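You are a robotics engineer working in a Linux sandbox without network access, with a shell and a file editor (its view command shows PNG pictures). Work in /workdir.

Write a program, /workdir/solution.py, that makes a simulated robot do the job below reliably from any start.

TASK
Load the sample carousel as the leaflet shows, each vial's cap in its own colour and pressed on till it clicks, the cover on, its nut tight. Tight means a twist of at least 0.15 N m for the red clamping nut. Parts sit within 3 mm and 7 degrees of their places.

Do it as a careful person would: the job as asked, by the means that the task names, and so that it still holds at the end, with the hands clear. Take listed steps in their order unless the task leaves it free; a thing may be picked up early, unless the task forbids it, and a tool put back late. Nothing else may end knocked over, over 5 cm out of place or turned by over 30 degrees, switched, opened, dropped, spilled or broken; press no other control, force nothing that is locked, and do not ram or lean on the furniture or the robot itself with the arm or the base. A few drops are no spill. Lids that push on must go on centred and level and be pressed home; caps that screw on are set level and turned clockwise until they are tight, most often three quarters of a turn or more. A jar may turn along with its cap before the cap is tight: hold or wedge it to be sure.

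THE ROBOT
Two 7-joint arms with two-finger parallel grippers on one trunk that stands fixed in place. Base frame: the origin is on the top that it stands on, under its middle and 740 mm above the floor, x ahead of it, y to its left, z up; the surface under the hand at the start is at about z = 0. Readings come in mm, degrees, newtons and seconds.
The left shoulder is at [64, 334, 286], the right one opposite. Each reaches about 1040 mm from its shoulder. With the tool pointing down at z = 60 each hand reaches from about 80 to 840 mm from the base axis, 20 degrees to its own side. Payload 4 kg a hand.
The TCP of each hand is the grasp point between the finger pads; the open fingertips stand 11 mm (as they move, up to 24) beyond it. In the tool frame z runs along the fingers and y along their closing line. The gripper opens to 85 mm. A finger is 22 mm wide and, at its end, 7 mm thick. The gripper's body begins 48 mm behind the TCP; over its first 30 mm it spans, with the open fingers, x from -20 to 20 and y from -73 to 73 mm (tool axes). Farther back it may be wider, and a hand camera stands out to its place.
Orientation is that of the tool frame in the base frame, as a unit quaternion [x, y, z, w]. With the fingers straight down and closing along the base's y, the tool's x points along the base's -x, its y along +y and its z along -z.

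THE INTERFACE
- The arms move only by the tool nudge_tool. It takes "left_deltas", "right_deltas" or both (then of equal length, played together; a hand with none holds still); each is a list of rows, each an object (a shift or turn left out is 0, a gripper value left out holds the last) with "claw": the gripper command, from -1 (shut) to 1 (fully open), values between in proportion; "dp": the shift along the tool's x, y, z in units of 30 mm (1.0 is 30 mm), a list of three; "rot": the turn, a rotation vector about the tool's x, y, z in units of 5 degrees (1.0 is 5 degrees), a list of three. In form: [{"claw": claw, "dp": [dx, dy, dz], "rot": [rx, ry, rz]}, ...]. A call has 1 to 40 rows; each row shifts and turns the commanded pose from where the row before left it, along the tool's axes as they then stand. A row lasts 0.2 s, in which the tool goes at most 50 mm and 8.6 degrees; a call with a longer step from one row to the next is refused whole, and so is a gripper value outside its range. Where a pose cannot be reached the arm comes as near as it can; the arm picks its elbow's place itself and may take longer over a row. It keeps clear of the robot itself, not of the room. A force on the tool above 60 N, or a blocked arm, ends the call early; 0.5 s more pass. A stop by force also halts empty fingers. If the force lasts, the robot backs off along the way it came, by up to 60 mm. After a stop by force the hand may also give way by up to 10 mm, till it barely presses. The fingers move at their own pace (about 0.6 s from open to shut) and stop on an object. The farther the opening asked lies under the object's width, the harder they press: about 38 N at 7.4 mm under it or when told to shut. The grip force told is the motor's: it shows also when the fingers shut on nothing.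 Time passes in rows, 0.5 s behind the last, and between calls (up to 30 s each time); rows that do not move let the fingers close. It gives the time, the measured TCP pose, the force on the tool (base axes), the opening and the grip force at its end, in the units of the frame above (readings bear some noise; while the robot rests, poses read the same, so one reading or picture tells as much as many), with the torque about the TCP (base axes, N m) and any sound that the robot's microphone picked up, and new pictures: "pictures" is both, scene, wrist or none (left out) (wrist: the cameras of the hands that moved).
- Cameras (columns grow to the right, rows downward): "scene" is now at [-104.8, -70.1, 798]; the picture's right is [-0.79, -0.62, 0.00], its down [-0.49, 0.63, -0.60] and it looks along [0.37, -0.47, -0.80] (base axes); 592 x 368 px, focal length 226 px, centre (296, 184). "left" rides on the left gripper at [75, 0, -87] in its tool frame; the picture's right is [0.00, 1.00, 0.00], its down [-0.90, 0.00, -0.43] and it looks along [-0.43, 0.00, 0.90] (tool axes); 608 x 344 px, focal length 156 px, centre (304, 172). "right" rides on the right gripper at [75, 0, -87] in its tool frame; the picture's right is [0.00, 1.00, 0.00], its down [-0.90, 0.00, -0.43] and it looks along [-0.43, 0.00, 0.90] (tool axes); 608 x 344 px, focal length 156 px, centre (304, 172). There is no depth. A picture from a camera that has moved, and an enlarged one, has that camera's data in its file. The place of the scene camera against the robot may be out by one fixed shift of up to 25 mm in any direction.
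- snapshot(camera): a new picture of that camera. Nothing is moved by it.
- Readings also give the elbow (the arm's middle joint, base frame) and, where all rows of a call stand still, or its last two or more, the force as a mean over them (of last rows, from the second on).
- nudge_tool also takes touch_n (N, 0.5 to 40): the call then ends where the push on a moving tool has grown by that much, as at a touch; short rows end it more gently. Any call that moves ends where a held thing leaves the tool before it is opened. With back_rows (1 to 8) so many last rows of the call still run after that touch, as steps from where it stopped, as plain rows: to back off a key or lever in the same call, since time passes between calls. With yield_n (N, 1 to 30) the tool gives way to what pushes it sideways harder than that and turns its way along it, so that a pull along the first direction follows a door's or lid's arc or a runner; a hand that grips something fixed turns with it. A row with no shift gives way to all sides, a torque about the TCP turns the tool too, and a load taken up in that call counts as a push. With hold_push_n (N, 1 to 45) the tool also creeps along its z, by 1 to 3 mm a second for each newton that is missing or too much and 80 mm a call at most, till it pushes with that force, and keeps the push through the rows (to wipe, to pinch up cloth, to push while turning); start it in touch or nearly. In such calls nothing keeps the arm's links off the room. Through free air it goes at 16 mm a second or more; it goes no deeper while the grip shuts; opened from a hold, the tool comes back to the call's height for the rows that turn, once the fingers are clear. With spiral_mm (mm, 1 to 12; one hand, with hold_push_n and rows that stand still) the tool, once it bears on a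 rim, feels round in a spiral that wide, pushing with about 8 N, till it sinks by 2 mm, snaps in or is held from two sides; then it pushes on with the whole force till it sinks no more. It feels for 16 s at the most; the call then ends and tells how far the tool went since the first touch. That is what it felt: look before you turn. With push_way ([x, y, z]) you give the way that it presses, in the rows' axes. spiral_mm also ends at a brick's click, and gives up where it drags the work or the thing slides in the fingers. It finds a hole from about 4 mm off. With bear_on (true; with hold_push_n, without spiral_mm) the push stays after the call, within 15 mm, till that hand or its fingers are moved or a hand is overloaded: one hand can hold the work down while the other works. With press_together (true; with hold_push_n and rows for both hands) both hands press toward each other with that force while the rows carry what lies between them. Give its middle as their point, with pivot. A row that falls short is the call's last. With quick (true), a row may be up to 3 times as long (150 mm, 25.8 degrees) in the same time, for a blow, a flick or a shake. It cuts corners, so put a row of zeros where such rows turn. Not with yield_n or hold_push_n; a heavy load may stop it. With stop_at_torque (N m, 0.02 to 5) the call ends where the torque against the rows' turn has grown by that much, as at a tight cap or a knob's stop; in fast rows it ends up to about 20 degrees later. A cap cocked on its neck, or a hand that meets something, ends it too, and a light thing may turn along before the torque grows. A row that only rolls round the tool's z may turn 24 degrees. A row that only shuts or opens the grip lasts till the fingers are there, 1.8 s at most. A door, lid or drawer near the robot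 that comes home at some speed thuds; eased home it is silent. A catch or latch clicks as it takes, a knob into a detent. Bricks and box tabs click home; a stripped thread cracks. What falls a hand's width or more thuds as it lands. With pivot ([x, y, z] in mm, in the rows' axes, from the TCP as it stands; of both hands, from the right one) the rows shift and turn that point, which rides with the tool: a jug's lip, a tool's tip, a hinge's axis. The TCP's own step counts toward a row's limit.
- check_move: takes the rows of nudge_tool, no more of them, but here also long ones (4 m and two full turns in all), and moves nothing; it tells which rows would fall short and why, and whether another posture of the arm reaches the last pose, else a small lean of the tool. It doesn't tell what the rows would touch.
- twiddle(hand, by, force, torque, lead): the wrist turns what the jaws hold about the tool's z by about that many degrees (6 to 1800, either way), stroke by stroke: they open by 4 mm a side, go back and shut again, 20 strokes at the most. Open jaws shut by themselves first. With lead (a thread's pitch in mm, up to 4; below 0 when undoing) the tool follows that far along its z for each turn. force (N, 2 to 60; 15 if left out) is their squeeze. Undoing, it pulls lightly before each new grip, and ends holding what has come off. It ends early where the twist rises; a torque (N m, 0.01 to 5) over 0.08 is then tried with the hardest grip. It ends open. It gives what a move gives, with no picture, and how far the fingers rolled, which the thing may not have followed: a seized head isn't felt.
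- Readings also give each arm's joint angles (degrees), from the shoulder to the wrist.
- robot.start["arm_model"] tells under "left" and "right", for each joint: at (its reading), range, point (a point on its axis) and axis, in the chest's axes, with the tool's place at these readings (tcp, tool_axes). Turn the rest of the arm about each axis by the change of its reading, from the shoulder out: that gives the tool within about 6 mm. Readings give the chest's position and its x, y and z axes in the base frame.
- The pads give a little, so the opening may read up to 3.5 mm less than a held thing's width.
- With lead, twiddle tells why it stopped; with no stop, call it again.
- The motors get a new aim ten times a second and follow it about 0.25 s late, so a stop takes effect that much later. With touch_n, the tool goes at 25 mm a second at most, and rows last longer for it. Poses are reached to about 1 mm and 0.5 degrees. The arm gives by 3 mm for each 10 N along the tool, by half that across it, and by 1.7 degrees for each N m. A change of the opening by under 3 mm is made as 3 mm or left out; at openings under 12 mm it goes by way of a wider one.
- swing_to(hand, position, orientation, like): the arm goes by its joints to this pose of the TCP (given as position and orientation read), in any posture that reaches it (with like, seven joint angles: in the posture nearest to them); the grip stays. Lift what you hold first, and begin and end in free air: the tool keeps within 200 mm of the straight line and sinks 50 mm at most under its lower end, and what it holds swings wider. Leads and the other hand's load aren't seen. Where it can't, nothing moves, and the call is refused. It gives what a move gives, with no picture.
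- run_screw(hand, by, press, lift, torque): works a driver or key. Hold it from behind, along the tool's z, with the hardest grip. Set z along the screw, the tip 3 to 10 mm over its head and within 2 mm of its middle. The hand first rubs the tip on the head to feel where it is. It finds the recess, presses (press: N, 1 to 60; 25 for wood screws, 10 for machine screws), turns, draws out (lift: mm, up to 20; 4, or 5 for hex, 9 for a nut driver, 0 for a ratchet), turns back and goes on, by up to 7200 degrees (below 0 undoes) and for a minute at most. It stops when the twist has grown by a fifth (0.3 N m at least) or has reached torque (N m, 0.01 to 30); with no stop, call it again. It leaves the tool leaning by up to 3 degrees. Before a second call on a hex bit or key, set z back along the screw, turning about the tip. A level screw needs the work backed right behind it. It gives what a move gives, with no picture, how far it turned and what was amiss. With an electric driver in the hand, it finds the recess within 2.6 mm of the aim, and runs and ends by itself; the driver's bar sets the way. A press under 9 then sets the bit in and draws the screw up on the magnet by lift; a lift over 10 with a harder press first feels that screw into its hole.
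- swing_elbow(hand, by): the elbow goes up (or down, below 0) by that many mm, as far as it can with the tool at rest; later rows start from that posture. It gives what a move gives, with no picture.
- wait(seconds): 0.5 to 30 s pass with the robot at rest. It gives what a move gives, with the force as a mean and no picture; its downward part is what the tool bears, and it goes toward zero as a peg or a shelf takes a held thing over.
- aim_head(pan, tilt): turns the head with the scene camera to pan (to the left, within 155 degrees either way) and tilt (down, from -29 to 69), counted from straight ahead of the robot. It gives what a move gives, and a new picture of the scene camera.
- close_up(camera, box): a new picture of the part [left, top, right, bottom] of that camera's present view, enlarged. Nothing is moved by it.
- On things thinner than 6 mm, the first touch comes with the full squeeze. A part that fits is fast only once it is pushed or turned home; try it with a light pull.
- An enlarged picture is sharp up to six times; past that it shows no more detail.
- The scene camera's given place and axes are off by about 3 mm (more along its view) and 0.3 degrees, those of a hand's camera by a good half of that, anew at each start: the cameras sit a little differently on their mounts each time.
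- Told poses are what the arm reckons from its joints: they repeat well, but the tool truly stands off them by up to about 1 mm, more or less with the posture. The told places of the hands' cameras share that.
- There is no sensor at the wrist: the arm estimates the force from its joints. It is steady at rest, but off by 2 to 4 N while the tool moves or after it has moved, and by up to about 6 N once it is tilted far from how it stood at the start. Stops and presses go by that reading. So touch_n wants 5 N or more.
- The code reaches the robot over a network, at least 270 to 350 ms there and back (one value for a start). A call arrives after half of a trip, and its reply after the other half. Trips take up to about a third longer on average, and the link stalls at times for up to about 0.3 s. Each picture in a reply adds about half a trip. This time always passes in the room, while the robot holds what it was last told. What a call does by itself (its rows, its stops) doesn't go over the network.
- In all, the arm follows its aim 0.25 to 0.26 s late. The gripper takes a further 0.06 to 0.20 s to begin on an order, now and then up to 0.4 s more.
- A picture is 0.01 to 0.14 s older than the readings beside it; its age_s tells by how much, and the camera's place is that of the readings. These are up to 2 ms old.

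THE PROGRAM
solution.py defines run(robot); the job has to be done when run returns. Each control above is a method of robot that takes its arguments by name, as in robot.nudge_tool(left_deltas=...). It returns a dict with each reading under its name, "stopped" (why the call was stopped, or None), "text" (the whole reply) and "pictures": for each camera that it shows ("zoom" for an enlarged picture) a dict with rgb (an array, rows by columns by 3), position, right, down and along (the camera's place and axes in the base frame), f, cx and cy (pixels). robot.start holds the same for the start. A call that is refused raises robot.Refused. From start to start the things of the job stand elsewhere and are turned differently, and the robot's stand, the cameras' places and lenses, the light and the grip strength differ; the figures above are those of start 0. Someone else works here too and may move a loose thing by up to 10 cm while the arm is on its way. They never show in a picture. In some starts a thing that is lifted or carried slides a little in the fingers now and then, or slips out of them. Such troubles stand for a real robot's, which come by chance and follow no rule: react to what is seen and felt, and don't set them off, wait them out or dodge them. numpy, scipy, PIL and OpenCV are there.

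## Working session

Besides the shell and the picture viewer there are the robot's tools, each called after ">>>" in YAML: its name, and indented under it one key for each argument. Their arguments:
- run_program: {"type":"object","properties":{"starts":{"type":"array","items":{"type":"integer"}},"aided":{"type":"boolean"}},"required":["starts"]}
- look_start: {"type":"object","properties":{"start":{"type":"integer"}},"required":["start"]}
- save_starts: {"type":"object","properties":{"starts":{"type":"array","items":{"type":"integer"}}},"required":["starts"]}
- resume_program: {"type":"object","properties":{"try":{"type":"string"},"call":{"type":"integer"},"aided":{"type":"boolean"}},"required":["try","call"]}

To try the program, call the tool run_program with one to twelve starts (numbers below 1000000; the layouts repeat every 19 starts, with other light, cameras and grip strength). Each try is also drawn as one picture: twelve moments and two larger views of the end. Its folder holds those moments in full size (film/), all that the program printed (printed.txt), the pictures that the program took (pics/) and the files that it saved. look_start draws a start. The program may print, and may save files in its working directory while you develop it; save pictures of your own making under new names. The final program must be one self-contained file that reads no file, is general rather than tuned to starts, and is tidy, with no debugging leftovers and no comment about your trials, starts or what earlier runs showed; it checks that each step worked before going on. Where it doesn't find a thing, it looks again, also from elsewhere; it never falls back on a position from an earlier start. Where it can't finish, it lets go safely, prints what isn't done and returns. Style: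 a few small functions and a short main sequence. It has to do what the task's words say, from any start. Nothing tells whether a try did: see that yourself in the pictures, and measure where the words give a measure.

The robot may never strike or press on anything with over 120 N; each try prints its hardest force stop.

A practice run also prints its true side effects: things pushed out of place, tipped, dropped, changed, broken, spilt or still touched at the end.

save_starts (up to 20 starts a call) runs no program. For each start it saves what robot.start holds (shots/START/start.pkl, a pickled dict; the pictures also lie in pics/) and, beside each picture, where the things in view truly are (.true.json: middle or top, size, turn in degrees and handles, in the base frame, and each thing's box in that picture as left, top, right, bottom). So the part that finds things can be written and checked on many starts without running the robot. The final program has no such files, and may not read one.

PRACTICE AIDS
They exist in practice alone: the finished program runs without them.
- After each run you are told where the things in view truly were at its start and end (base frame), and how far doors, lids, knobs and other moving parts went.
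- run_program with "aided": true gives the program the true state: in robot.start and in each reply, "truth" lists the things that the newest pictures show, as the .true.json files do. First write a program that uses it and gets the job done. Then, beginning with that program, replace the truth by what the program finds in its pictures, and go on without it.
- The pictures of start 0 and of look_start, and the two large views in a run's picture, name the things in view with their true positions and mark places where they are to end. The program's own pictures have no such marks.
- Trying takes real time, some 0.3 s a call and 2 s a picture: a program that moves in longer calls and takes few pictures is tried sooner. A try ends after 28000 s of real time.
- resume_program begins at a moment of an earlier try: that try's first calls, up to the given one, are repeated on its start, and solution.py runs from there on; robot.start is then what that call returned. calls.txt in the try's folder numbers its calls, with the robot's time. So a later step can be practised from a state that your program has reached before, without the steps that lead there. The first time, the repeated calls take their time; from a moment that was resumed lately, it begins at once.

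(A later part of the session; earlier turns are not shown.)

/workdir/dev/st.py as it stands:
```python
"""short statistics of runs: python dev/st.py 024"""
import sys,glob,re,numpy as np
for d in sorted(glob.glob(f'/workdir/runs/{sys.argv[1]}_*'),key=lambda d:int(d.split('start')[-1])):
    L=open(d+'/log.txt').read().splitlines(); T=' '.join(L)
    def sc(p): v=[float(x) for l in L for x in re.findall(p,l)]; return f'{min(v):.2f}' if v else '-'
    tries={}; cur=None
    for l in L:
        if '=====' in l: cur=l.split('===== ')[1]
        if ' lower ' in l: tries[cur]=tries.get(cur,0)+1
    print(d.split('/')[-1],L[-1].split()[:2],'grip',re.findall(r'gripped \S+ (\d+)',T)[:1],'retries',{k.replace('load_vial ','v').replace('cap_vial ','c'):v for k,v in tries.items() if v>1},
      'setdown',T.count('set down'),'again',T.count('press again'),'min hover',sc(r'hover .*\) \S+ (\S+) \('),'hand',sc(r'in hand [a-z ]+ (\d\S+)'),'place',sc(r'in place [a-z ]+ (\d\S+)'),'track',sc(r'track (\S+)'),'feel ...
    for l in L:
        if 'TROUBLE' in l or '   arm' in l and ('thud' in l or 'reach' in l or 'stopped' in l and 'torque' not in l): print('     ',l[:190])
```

```bash
cd /workdir; python dev/st.py 024; wc -l src/*.py
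```

```text
024_start1 ['1032s', 'c622'] grip ['28'] retries {} setdown 0 again 0 min hover 0.59 hand 0.70 place 0.40 track 0.81 feel ['0.00', '0.00', 'None', '0.09', '0.00', '-0.09', 'None', '0.26']
024_start2 ['1007s', 'c607'] grip ['42'] retries {'c2': 2, 'c6': 2} setdown 0 again 0 min hover 0.66 hand 0.71 place 0.47 track 0.79 feel ['0.00', '0.00', '0.00', '0.00', 'None', '0.42']
024_start4 ['1036s', 'c622'] grip ['41'] retries {'v2': 2, 'c0': 4} setdown 0 again 0 min hover 0.57 hand 0.72 place 0.43 track 0.73 feel ['0.00', '0.00', '0.00', '0.00', 'None', '0.40']
024_start6 ['1099s', 'c669'] grip ['45'] retries {'c3': 2} setdown 2 again 0 min hover 0.62 hand 0.69 place 0.46 track 0.75 feel ['None', '0.12', '0.16', '0.00', '0.13', '0.00', '0.00', '0.61']
024_start8 ['1104s', 'c673'] grip ['29'] retries {'c1': 4} setdown 0 again 0 min hover 0.65 hand 0.50 place 0.43 track 0.75 feel ['0.00', '0.00', '0.00', '0.00', 'None', '0.39']
      520s c342    arm (-64.9 40.8 -62.2 114.2 46.5 57.1 13.6) [] None stopped in row 8 (right hand): the held thing left the tool; the commanded pose is now the measured one
      522s c342 TROUBLE the arm was stopped on its way: stopped in row 8 (right hand): the held thing left the tool; the commanded pose is now the measured one
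024_start9 ['1121s', 'c722'] grip ['29'] retries {'c5': 6, 'c6': 2} setdown 0 again 0 min hover 0.60 hand 0.68 place 0.48 track 0.67 feel ['None', '-0.04', '0.00', '0.04', 'None', '0.10', 'None', '0.03', '0.00', '0.19', '0.24']
024_start10 ['1127s', 'c735'] grip ['35'] retries {'c1': 4, 'c2': 4, 'c4': 6, 'c6': 2} setdown 0 again 0 min hover 0.70 hand 0.69 place 0.41 track 0.83 feel ['0.00', '0.00', '0.04', '0.00', 'None', '0.04', 'None', '0.38']
024_start11 ['1608s', 'c736'] grip ['35'] retries {} setdown 3 again 0 min hover 0.65 hand 0.76 place 0.75 track 0.96 feel []
      245s c140    arm (31.8 34.5 -13.0 79.3 49.5 85.6 -6.3) [right hand out of reach, approached as far as the arm can] None None
      250s c141    arm (31.8 34.4 -13.0 79.3 49.4 85.6 -6.3) [right hand out of reach, approached as far as the arm can] None None
      251s c142    arm (31.8 34.4 -13.0 79.3 49.4 85.6 -6.3) [] thud None
      513s c258 TROUBLE the blue vial was not found
      805s c384 TROUBLE the blue vial was not found
      1059s c497 TROUBLE the blue vial was not found
      1319s c610 TROUBLE the blue vial was not found
      1572s c719    arm (45.7 35.2 1.8 83.8 -1.4 61.0 -90.5) [right hand out of reach, approached as far as the arm can] None None
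      1578s c720    arm (45.4 35.1 1.8 83.9 -1.3 60.9 -90.2) [right hand out of reach, approached as far as the arm can] None None
      1579s c722    arm (45.4 35.1 1.8 83.9 -1.3 60.9 -90.2) [right hand out of reach, approached as far as the arm can] None None
      1581s c725    arm (45.4 35.1 1.8 83.9 -1.3 60.9 -90.2) [right hand out of reach, approached as far as the arm can] None None
      1601s c733 TROUBLE the blue vial was not found
024_start12 ['1026s', 'c599'] grip ['28'] retries {'c3': 2} setdown 0 again 0 min hover 0.61 hand 0.70 place 0.44 track 0.75 feel ['0.00', '0.00', '0.00', '0.00', 'None', '0.44']
024_start13 ['1807s', 'c855'] grip ['34'] retries {} setdown 2 again 0 min hover 0.57 hand 0.00 place 0.48 track 0.90 feel []
      199s c112 TROUBLE the blue vial is not seen in the hand
      221s c123 TROUBLE the blue vial is not where it was
      485s c280    arm (57.0 38.2 -38.3 132.8 52.4 25.7 -118.6) [right hand out of reach, approached as far as the arm can] None stopped in row 3 (right hand): the force on the tool changed by as 
      727s c394    arm (8.6 36.8 -59.8 97.2 34.4 66.7 -83.0) [right hand out of reach, approached as far as the arm can] None None
      749s c402 TROUBLE the orange vial was not found
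      975s c504    arm (4.6 38.2 -53.1 86.5 31.6 71.0 -103.7) [right hand out of reach, approached as far as the arm can] None None
      1012s c516 TROUBLE the orange vial was not found
      1015s c519    arm (-33.7 72.1 -61.2 2.5 60.8 106.4 -88.7) [right hand out of reach, approached as far as the arm can] None None
      1016s c520    arm (-33.2 71.7 -60.9 1.2 60.9 107.2 -87.9) [right hand out of reach, approached as far as the arm can] None None
      1239s c618    arm (5.5 38.3 -51.0 82.9 29.8 72.9 -100.2) [right hand out of reach, approached as far as the arm can] None None
      1275s c630 TROUBLE the orange vial was not found
      1278s c633    arm (-39.3 72.6 -61.9 2.6 61.3 105.7 -63.0) [right hand out of reach, approached as far as the arm can] None None
      1279s c634    arm (-38.7 72.2 -61.6 1.2 61.3 106.7 -62.3) [right hand out of reach, approached as far as the arm can] None None
      1507s c732    arm (5.6 37.2 -50.6 86.8 29.5 69.9 -101.9) [right hand out of reach, approached as far as the arm can] None None
      1543s c744 TROUBLE the orange vial was not found
      1546s c747    arm (-33.3 72.3 -57.3 1.2 56.9 106.7 -87.9) [right hand out of reach, approached as far as the arm can] None None
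      1548s c748    arm (-34.3 70.9 -57.4 4.1 56.5 105.9 -89.4) [right hand out of reach, approached as far as the arm can] None None
      1801s c852 TROUBLE the orange vial was not found
  194 src/a_base.py
  258 src/b_see.py
  150 src/c_find.py
   87 src/d_room.py
  208 src/e_look.py
  208 src/f_handle.py
  208 src/g_job.py
 1313 total
```

```bash
cd /workdir; cat src/a_base.py src/b_see.py
```

```text
"""Loads the sample carousel with the right arm: vials, caps, cover and nut, in the leaflet's order.

Lengths are in mm. A pose is a 4 x 4 matrix; a part's pose has its origin in the middle of the
part's underside and its z along the part's axis.
"""
from collections import Counter
from contextlib import suppress
from copy import copy
from dataclasses import dataclass, field, replace
from itertools import combinations, product

import cv2
import numpy as np
from scipy import ndimage
from scipy.optimize import least_squares
from scipy.spatial.transform import Rotation

# The leaflet: colours of holes 1 to 7, counter-clockwise from the red pointer.
COLOURS = ["white", "blue", "blue", "orange", "green", "orange", "orange"]

SHOULDER = np.array([58.0, -335.0, 286.0])
UP = np.array([0.0, 0.0, 1.0])
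DOWNWARD = np.diag([-1.0, 1.0, -1.0, 1.0])
CAMERA = np.array([[0, -0.9026, -0.4305, 75], [1, 0, 0, 0], [0, -0.4305, 0.9026, -87.4], [0, 0, 0, 1]])


class Trouble(Exception):
    """A step that did not work."""


# ---------------------------------------------------------------- poses

def pose(shift=(0, 0, 0), turn=(0, 0, 0)):
    """The pose with this shift and this rotation vector (degrees)."""
    matrix = np.eye(4)
    matrix[:3, :3] = Rotation.from_rotvec(turn, degrees=True).as_matrix()
    matrix[:3, 3] = shift
    return matrix


def spin(angle):
    return pose(turn=(0, 0, angle))


def raised(start, height):
    return pose((0, 0, height)) @ start


def apply(matrix, points):
    return np.asarray(points) @ matrix[:3, :3].T + matrix[:3, 3]


def toward(angle):
    """Level unit vectors at these bearings (degrees)."""
    angle = np.radians(angle)
    return np.stack([np.cos(angle), np.sin(angle), 0 * angle], -1)


def ring(centre, radius, count=24):
    return np.asarray(centre) + radius * toward(np.arange(count) * 360 / count)


def bearing(vector):
    return np.degrees(np.arctan2(vector[1], vector[0]))


def tilt(axis):
    """The angle between a unit vector and straight up."""
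    return np.degrees(np.arccos(np.clip(axis[2], -1, 1)))


def tipping(axis):
    """The rotation vector that tips straight up onto this axis."""
    return toward(bearing(axis) + 90) * tilt(axis)


def distance(first, second):
    return np.linalg.norm(first[:3, 3] - second[:3, 3])


def upright(place, yaw):
    return pose(place) @ spin(yaw) @ DOWNWARD


def wrist(tool):
    return apply(tool, (0, 0, -310)) - SHOULDER


def split(tool):
    """A tool pose as radius and bearing from the shoulder, height, tipping, and yaw within the last joint's range."""
    out = tool[:3, 3] - SHOULDER
    lean = tipping(-tool[:3, 2])
    yaw = bearing((pose(turn=-lean) @ tool @ DOWNWARD)[:3, 0])
    outward = bearing(wrist(tool))
    return np.array([np.hypot(*out[:2]), bearing(out), out[2], *lean, outward + (yaw - outward) % 360])


def join(numbers):
    radius, angle, height, *lean, yaw = numbers
    return pose(SHOULDER + radius * toward(angle) + height * UP, lean) @ spin(yaw) @ DOWNWARD


def between(start, end, step, turn):
    """The poses after the start on the way to the end, at most a step and a turn apart."""
    first, way = split(start), split(end) - split(start)
    length = max(distance(start, end), np.radians(abs(way[1])) * (first[0] + max(way[0], 0)))
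    count = int(max(length / step, np.linalg.norm(way[3:]) / turn)) + 1
    return [join(first + way * i / count) for i in range(1, count + 1)]


def twist(tool):
    """About how far the last joint stands from its middle."""
    return abs(split(tool)[6] - bearing(wrist(tool)) - 180)


def within_reach(tool):
    """Whether the arm gets there with its elbow up and ahead of the shoulder, and no joint near its stop."""
    out, up = np.hypot(*wrist(tool)[:2]), wrist(tool)[2]
    ahead = out > 30 and np.hypot(out - 25, up - 420) > 314 or out > 340
    return ahead and 252 < np.hypot(out, up) < 728 and twist(tool) < 155


# ---------------------------------------------------------------- the arm

class Arm:
    """The right arm. It keeps track of the commanded pose, to which the robot adds the rows."""

    def __init__(self, robot):
        self.robot = robot
        self.reply = robot.start
        self.aim = self.pose
        self.heard = ""

    @property
    def pose(self):
        turn = Rotation.from_quat(self.reply["right_orientation"]).as_rotvec(degrees=True)
        return pose(self.reply["right_position"], turn)

    @property
    def opening(self):
        return self.reply["right_gripper_width"]

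    def rows(self, goals, step, turn):
        rows, last = [], self.aim
        for goal in goals:
            for here in between(last, goal, step, turn):
                change, last = np.linalg.inv(last) @ here, here
                rotation = Rotation.from_matrix(change[:3, :3]).as_rotvec(degrees=True)
                rows.append({"dp": (change[:3, 3] / 30).tolist(), "rot": (rotation / 5).tolist()})
        return rows

    def play(self, rows, **options):
        for i in range(0, len(rows), 40):
            self.reply = self.robot.nudge_tool(right_deltas=rows[i:i + 40], **options)
            self.heard += str(self.reply.get("heard") or "")
            if self.reply["stopped"]:
                break

    def move(self, *goals, step=35, **options):
        """Goes through these poses and tells whether it arrived."""
        self.play(self.rows(goals, step, 8), **options)
        miss = split(self.pose) - split(goals[-1])
        arrived = not self.reply["stopped"] and distance(self.pose, goals[-1]) < 2.2 and np.linalg.norm(miss[3:]) < 1.5
        self.aim = join(split(goals[-1]) + 0.25 * miss) if arrived else self.pose
        return arrived

    def approach(self, goal, *heights):
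        """Comes down over the goal by these heights, and makes up at each for what the last move missed."""
        for height in heights:
            self.aim = self.pose
            self.move(raised(goal, height), step=20)

    def rise(self, height, step=12, **options):
        """Goes straight up, or down, by this much."""
        self.move(raised(self.aim, height), step=step, **options)
        self.aim = self.pose

    def can_reach(self, *goals):
        reply = self.robot.check_move(right_deltas=[row for row in self.rows(goals, 150, 25) if row])
        return "right hand would fall short" not in reply

    def grip(self, width):
        self.play([{"claw": float(np.clip(width / 42.5 - 1, -1, 1))}])

    def picture(self, points=None):
        """A picture of the hand camera, enlarged to just hold these points."""
        if points is None:
            return self.robot.snapshot(camera="right")["pictures"]["right"]
        seen = apply(np.linalg.inv(self.pose @ CAMERA), points)
        pixels = np.clip(155.8 * seen[:, :2] / np.maximum(seen[:, 2:], 1) + (304, 172), 0, (608, 344))
        size = np.array([608, 344]) * max(*np.ptp(pixels, axis=0) / (608, 344), 1 / 6)
        corner = np.clip((pixels.min(0) + pixels.max(0) - size) / 2, 0, (608, 344) - size)
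        box = np.round([*corner, *(corner + size)]).astype(int).tolist()
        return self.robot.close_up(camera="right", box=box)["pictures"]["zoom"]


# ---------------------------------------------------------------- pictures

# Tints are (log red/green, log blue/green), counted from the bench's own tint.
TINTS = {"blue": (-0.3, 0.57), "green": (-0.48, -0.42), "orange": (0.62, -0.52), "red": (1.0, 0.05),
                "amber": (0.27, -0.33)}


@dataclass
class Camera:
    """What is learnt about the hand camera: its offset from the told pose, and how it shows the bench."""
    offset: np.ndarray = field(default_factory=pose)
    bench: np.ndarray = field(default_factory=lambda: np.zeros(3))


class View:
    """A picture, held as tint and log brightness, with the pose it was taken from."""

    def __init__(self, picture, camera):
        self.camera, self.f = camera, picture["f"]
        self.centre = np.array([picture["cx"], picture["cy"]]) - 0.5
        self.told = np.eye(4)
        self.told[:3] = np.transpose([picture[key] for key in ("right", "down", "along", "position")])
        logs = np.log(cv2.GaussianBlur(picture["rgb"].astype(np.float32), (0, 0), 0.6) + 4)
        self.shades = logs @ np.float32([[1, 0, 1 / 3], [-1, -1, 1 / 3], [0, 1, 1 / 3]])

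    @property
    def pose(self):
        return self.told @ self.camera.offset

    def pixels(self, points):
        seen = apply(np.linalg.inv(self.pose), points)
        return np.float32(self.f * seen[..., :2] / np.maximum(seen[..., 2:], 1e-3) + self.centre)

    def sample(self, points):
        """The shades seen at a two-dimensional array of points; not a number outside the picture."""
        shades = cv2.remap(self.shades, self.pixels(points), None, cv2.INTER_LINEAR, borderValue=(np.nan,) * 3)
        return shades - np.float32(self.camera.bench)

    def shows(self, point):
        return all(0 < self.pixels(point)) and all(self.pixels(point) < self.shades.shape[1::-1])

    def without(self, *bodies):
        """The view with all blanked that these bodies, each given by points, may hide."""
        view, mask = copy(self), np.zeros(self.shades.shape[:2], np.uint8)
        for points in bodies:
            cv2.fillConvexPoly(mask, cv2.convexHull(np.int32(self.pixels(points).clip(-9999, 9999))), 1)
        view.shades = np.where(mask[..., None], np.float32(np.nan), self.shades)
        return view


def likeness(shades, colour):
    """How much each shade looks like the colour, or like the bench, from 0 to 1."""
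    a, b, light = np.moveaxis(shades, -1, 0)
    if colour in TINTS:
        p, q = TINTS[colour]
        return np.clip((a * p + b * q - 1.3 * abs(a * q - b * p)) / (p * p + q * q) * 1.4, 0, 1)
    if colour == "white":
        label = np.minimum(20 * (a - b) + 1.2, 4 + 3 * light).clip(0, 0.6)
        return np.clip(np.minimum.reduce([np.maximum(label, 6 * light - 0.5), 16 * (a + b) - 0.7, 3.5 - 14 * a]), 0, 1)
    return np.exp(-(np.hypot(a, b) / 0.065) ** 3) * np.clip(4.2 + 3 * light, 0, 1)


# ---------------------------------------------------------------- shapes

@dataclass(frozen=True)
class Kind:
    """A round part: its radius and height, the coloured band, the band that is gripped, and a spot on its top."""
    name: str
    radius: float
    height: float
    band: tuple
    grip: tuple = ()
    spot: float = 0
    solid: bool = True

    def outline(self, eye):
        """Lines that run counter-clockwise round the coloured face, as seen from the eye."""
        low, high = self.band
        half = np.degrees(np.arccos(min(1, self.radius / np.hypot(*eye[:2]))))
        left, right = bearing(eye) - half, bearing(eye) + half
        lines = [arc(self.radius, low, left, right - 360 * (self.solid and eye[2] < low)),
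                 arc(self.radius, high, right, left + 360 * (self.solid and eye[2] > high))]
        steps = int((high - low) * np.hypot(*eye[:2]) / np.linalg.norm(eye) / 1.5) + 2
        lines += [np.linspace(lines[i][-1], lines[1 - i][0], steps) for i in (0, 1)]
        if self.spot and eye[2] > self.height:
            lines.append(arc(self.spot, self.height, 360, 0, 1.5))
        return lines

    def surface(self):
        """Points all over the part."""
        side = [(self.radius, z) for z in np.linspace(0, self.height, int(self.height / 2))]
        ends = product(np.arange(1, self.radius, 2), (0, self.height))
        return np.vstack([arc(radius, z, 0, 360) for radius, z in [*side, *ends]])


def arc(radius, z, start, end, step=2.0, centre=(0, 0, 0)):
    count = int(np.radians(abs(end - start)) * radius / step) + 2
    return radius * toward(np.linspace(start, end, count)) + UP * z + centre


def rectangle(left, front, right, back, z):
    corners = [(left, front, z), (right, front, z), (right, back, z), (left, back, z)]
    return [np.linspace(corners[i - 1], corners[i], 24)[1:-1] for i in range(4)]


class Cover(Kind):
    """The hub, and the clear disc round it."""

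    def outline(self, eye):
        return super().outline(eye) + [line[::3] for line in DISC.outline(eye)]

    def surface(self):
        return np.vstack([super().surface(), DISC.surface()])


class Carousel:
    """Its heights: the holes' floor, the top, the undersides of a cap, the cover and the nut, and the pin's tip."""
    name, radius = "carousel", 72
    floor, top, capped, covered, clamped, tip = 7.5, 24, 45, 52, 90.3, 99
    holes = 52 * toward(45 * np.arange(8))

    def outline(self, eye):
        rims = [arc(11.8, self.top, 0, 360, 4, hole) for hole in self.holes]
        return rims + [arc(self.radius, self.top, 0, 360, 6), arc(12.1, 63.5, 0, 360, 3), arc(3.2, self.tip, 0, 360)]

    def surface(self):
        steps = [(self.radius, self.top), (12, 64), (4, self.tip)]
        return np.vstack([ring(UP * z, r, 240) for radius, z in steps for r in np.arange(radius, 0, -1.5)])


class Tray:
    name, floor = "tray", 6
    rack, plate = (-88, 0, 88, 88, 20), (-90, -91, 90, 90, 6)
    holes = np.array([(x, y, 0) for x in (-66.6, -22.2, 22.2, 66.6) for y in (21.8, 66.2)])

    def outline(self, eye):
        rims = [arc(12, 20, 0, 360, 6, hole) for hole in self.holes]
        return rims + rectangle(*self.rack) + rectangle(*self.plate)

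    def surface(self):
        studs = [arc(radius, 10, 0, 360, 1, -hole) for hole in self.holes for radius in (2, 4, 6, 8)]
        return np.vstack(studs + [np.mgrid[left:right + 1, front:back + 1, z:z + 1].reshape(3, -1).T
                                  for left, front, right, back, z in (self.rack, self.plate)])


VIAL = Kind("vial", 11.2, 47, (6, 35), (24, 39), solid=False)
SUNK_VIAL = replace(VIAL, band=(15.4, 35))
CAP = Kind("cap", 12.5, 12, (0.3, 11.3), (0, 12), 4.5)
DISC = Kind("disc", 76, 16, (0, 16))
COVER = Cover("cover", 16.6, 34, (16, 33.5), (17, 34), 4.5)
NUT = Kind("nut", 15.6, 16, (0.8, 15.3), (0, 16))
CAROUSEL, TRAY = Carousel(), Tray()


@dataclass(eq=False)
class Thing:
    kind: object
    colour: str
    pose: np.ndarray
    score: float = 0

    @property
    def name(self):
        return f"{self.colour} {self.kind.name}" if self.colour in COLOURS else self.kind.name

    @property
    def middle(self):
        return apply(self.pose, UP * self.kind.height / 2)

    @property
    def lowest(self):
        upright = self.pose[2, 2]
        return self.middle[2] - abs(upright) * self.kind.height / 2 - np.hypot(*self.pose[:2, 2]) * self.kind.radius

    @property
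    def points(self):
        return apply(self.pose, self.kind.surface())

    def moved(self, matrix):
        return replace(self, pose=matrix @ self.pose)


# ---------------------------------------------------------------- fitting shapes to pictures

FREE = (30, 30, 30, 40, 40, 40)
LEVEL = (30, 30, 0.01, 0.01, 0.01, 30)
SEATED = (1, 1, 0.2, 0.5, 0.5, 1)
SHIFTED = (5, 5, 0.01, 0.01, 0.01, 0.01)
GRIPPED = (3, 0.1, 1, 0.1, 6, 0.1)


def edges(thing, view, reach):
    """Outline points, the way across the outline at each, how far off an edge lies, its clearness and blur."""
    eye = view.pose[:3, 3]
    lines = [apply(thing.pose, line) for line in thing.kind.outline(apply(np.linalg.inv(thing.pose), eye))]
    points = np.vstack([(line[1:] + line[:-1]) / 2 for line in lines])
    across = np.cross(points - eye, np.vstack([np.diff(line, axis=0) for line in lines]))
    across /= np.linalg.norm(across, axis=1, keepdims=True) + 1e-9
    pixel = abs((thing.pose[:3, 3] - eye) @ view.pose[:3, 2]) / view.f
    step = max(reach / 14, 0.6 * pixel)
    offsets = step * np.arange(-int(reach / step) - 5, int(reach / step) + 6)
    shades = view.sample(points[:, None] + offsets[:, None] * across[:, None])
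    seen = ~np.isnan(shades).any((1, 2))
    points, across, shades = points[seen], across[seen], shades[seen]
    slope = ndimage.gaussian_filter1d(shades * (1, 1, 0.3), 1.2, axis=1, order=1)
    strength = np.linalg.norm(slope, axis=2)
    fitting = np.ones_like(strength)
    if thing.colour in TINTS:
        like = ndimage.uniform_filter1d(likeness(shades, thing.colour), 3, axis=1)
        fitting = np.roll(like, 3, 1) * (1.1 - np.roll(like, -3, 1))
    elif thing.colour == "white":
        fitting = np.roll(np.clip(1.8 - 6 * np.linalg.norm(shades[..., :2] - 0.07, axis=2), 0.1, 1), 3, 1)
    peaks = (strength >= np.roll(strength, 1, 1)) & (strength > np.roll(strength, -1, 1))
    merit = np.sqrt(strength) * fitting * peaks * np.exp(-0.7 * (offsets / reach) ** 2)
    each, best = np.arange(len(points)), merit[:, 4:-4].argmax(1) + 4
    before, at, after = (strength[each, best + i] for i in (-1, 0, 1))
    between = np.clip((after - before) / (2 * (2 * at - before - after) + 1e-9), -0.5, 0.5)
    clear = np.minimum(at / 0.012, 1) ** 2 * np.minimum(fitting[each, best] * 2.5, 1) * peaks[each, best]
    return points, across, offsets[best] + step * between, clear, np.full(len(points), 0.12 + 0.5 * pixel)


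def fit(thing, views, slack=FREE, reach=6, calibrate=False):
    """The thing moved so that its outline lies on the edges in the views; its score is the share that does.

    Slack is how far it may plausibly be off, in x, y, z (mm) and about them (degrees). Each view may
    also be off by a little shift of its own. With calibrate the camera's offset is fitted too.
    """
    views = [view for view in views if view.shows(thing.pose[:3, 3])]
    if not views:
        return replace(thing, score=0)
    drifts = np.repeat([distance(view.pose, thing.pose) / 400 for view in views], 3)
    stiffness = 1 / np.array([*slack, *((5, 5, 5, 0.2, 0.2, 0.2) if calibrate else (1e-6,) * 6), *drifts]) ** 2
    total = np.zeros(len(stiffness))
    for span in np.geomspace(reach, 1.5, 6):
        rows, found = [], []
        for i, view in enumerate(views):
            shifted = replace(thing, pose=pose(total[12 + 3 * i:][:3]) @ thing.pose)
            points, across, *rest = edges(shifted, view, span)
            own = np.radians(np.cross(points - thing.pose[:3, 3], across))
            eye = np.radians(np.cross(points - view.pose[:3, 3], across))
            rows.append(np.hstack([across, own, -across @ view.pose[:3, :3], -eye @ view.pose[:3, :3],
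                                   np.kron(np.eye(len(views))[i], across)]))
            found.append(rest)
        rows, (offsets, clear, blur) = np.vstack(rows), np.hstack(found)
        change = np.zeros(len(total))
        for width in (span, span / 3, span / 6, span / 6):
            weights = clear / (1 + ((offsets - rows @ change) / (blur + width)) ** 2) ** 2 / (blur + span / 8) ** 2
            change = np.linalg.solve(rows.T * weights @ rows + np.diag(stiffness),
                                     rows.T @ (weights * offsets) - stiffness * total)
        total += change
        origin = pose(thing.pose[:3, 3])
        thing = replace(thing, pose=origin @ pose(change[:3], change[3:6]) @ np.linalg.inv(origin) @ thing.pose)
        if calibrate:
            views[0].camera.offset = views[0].camera.offset @ pose(change[6:9], change[9:12])
    hits = clear * (abs(offsets - rows @ change) < 0.2 + 1.3 * blur)
    return replace(thing, score=hits.sum() / max(len(hits), 30))
```

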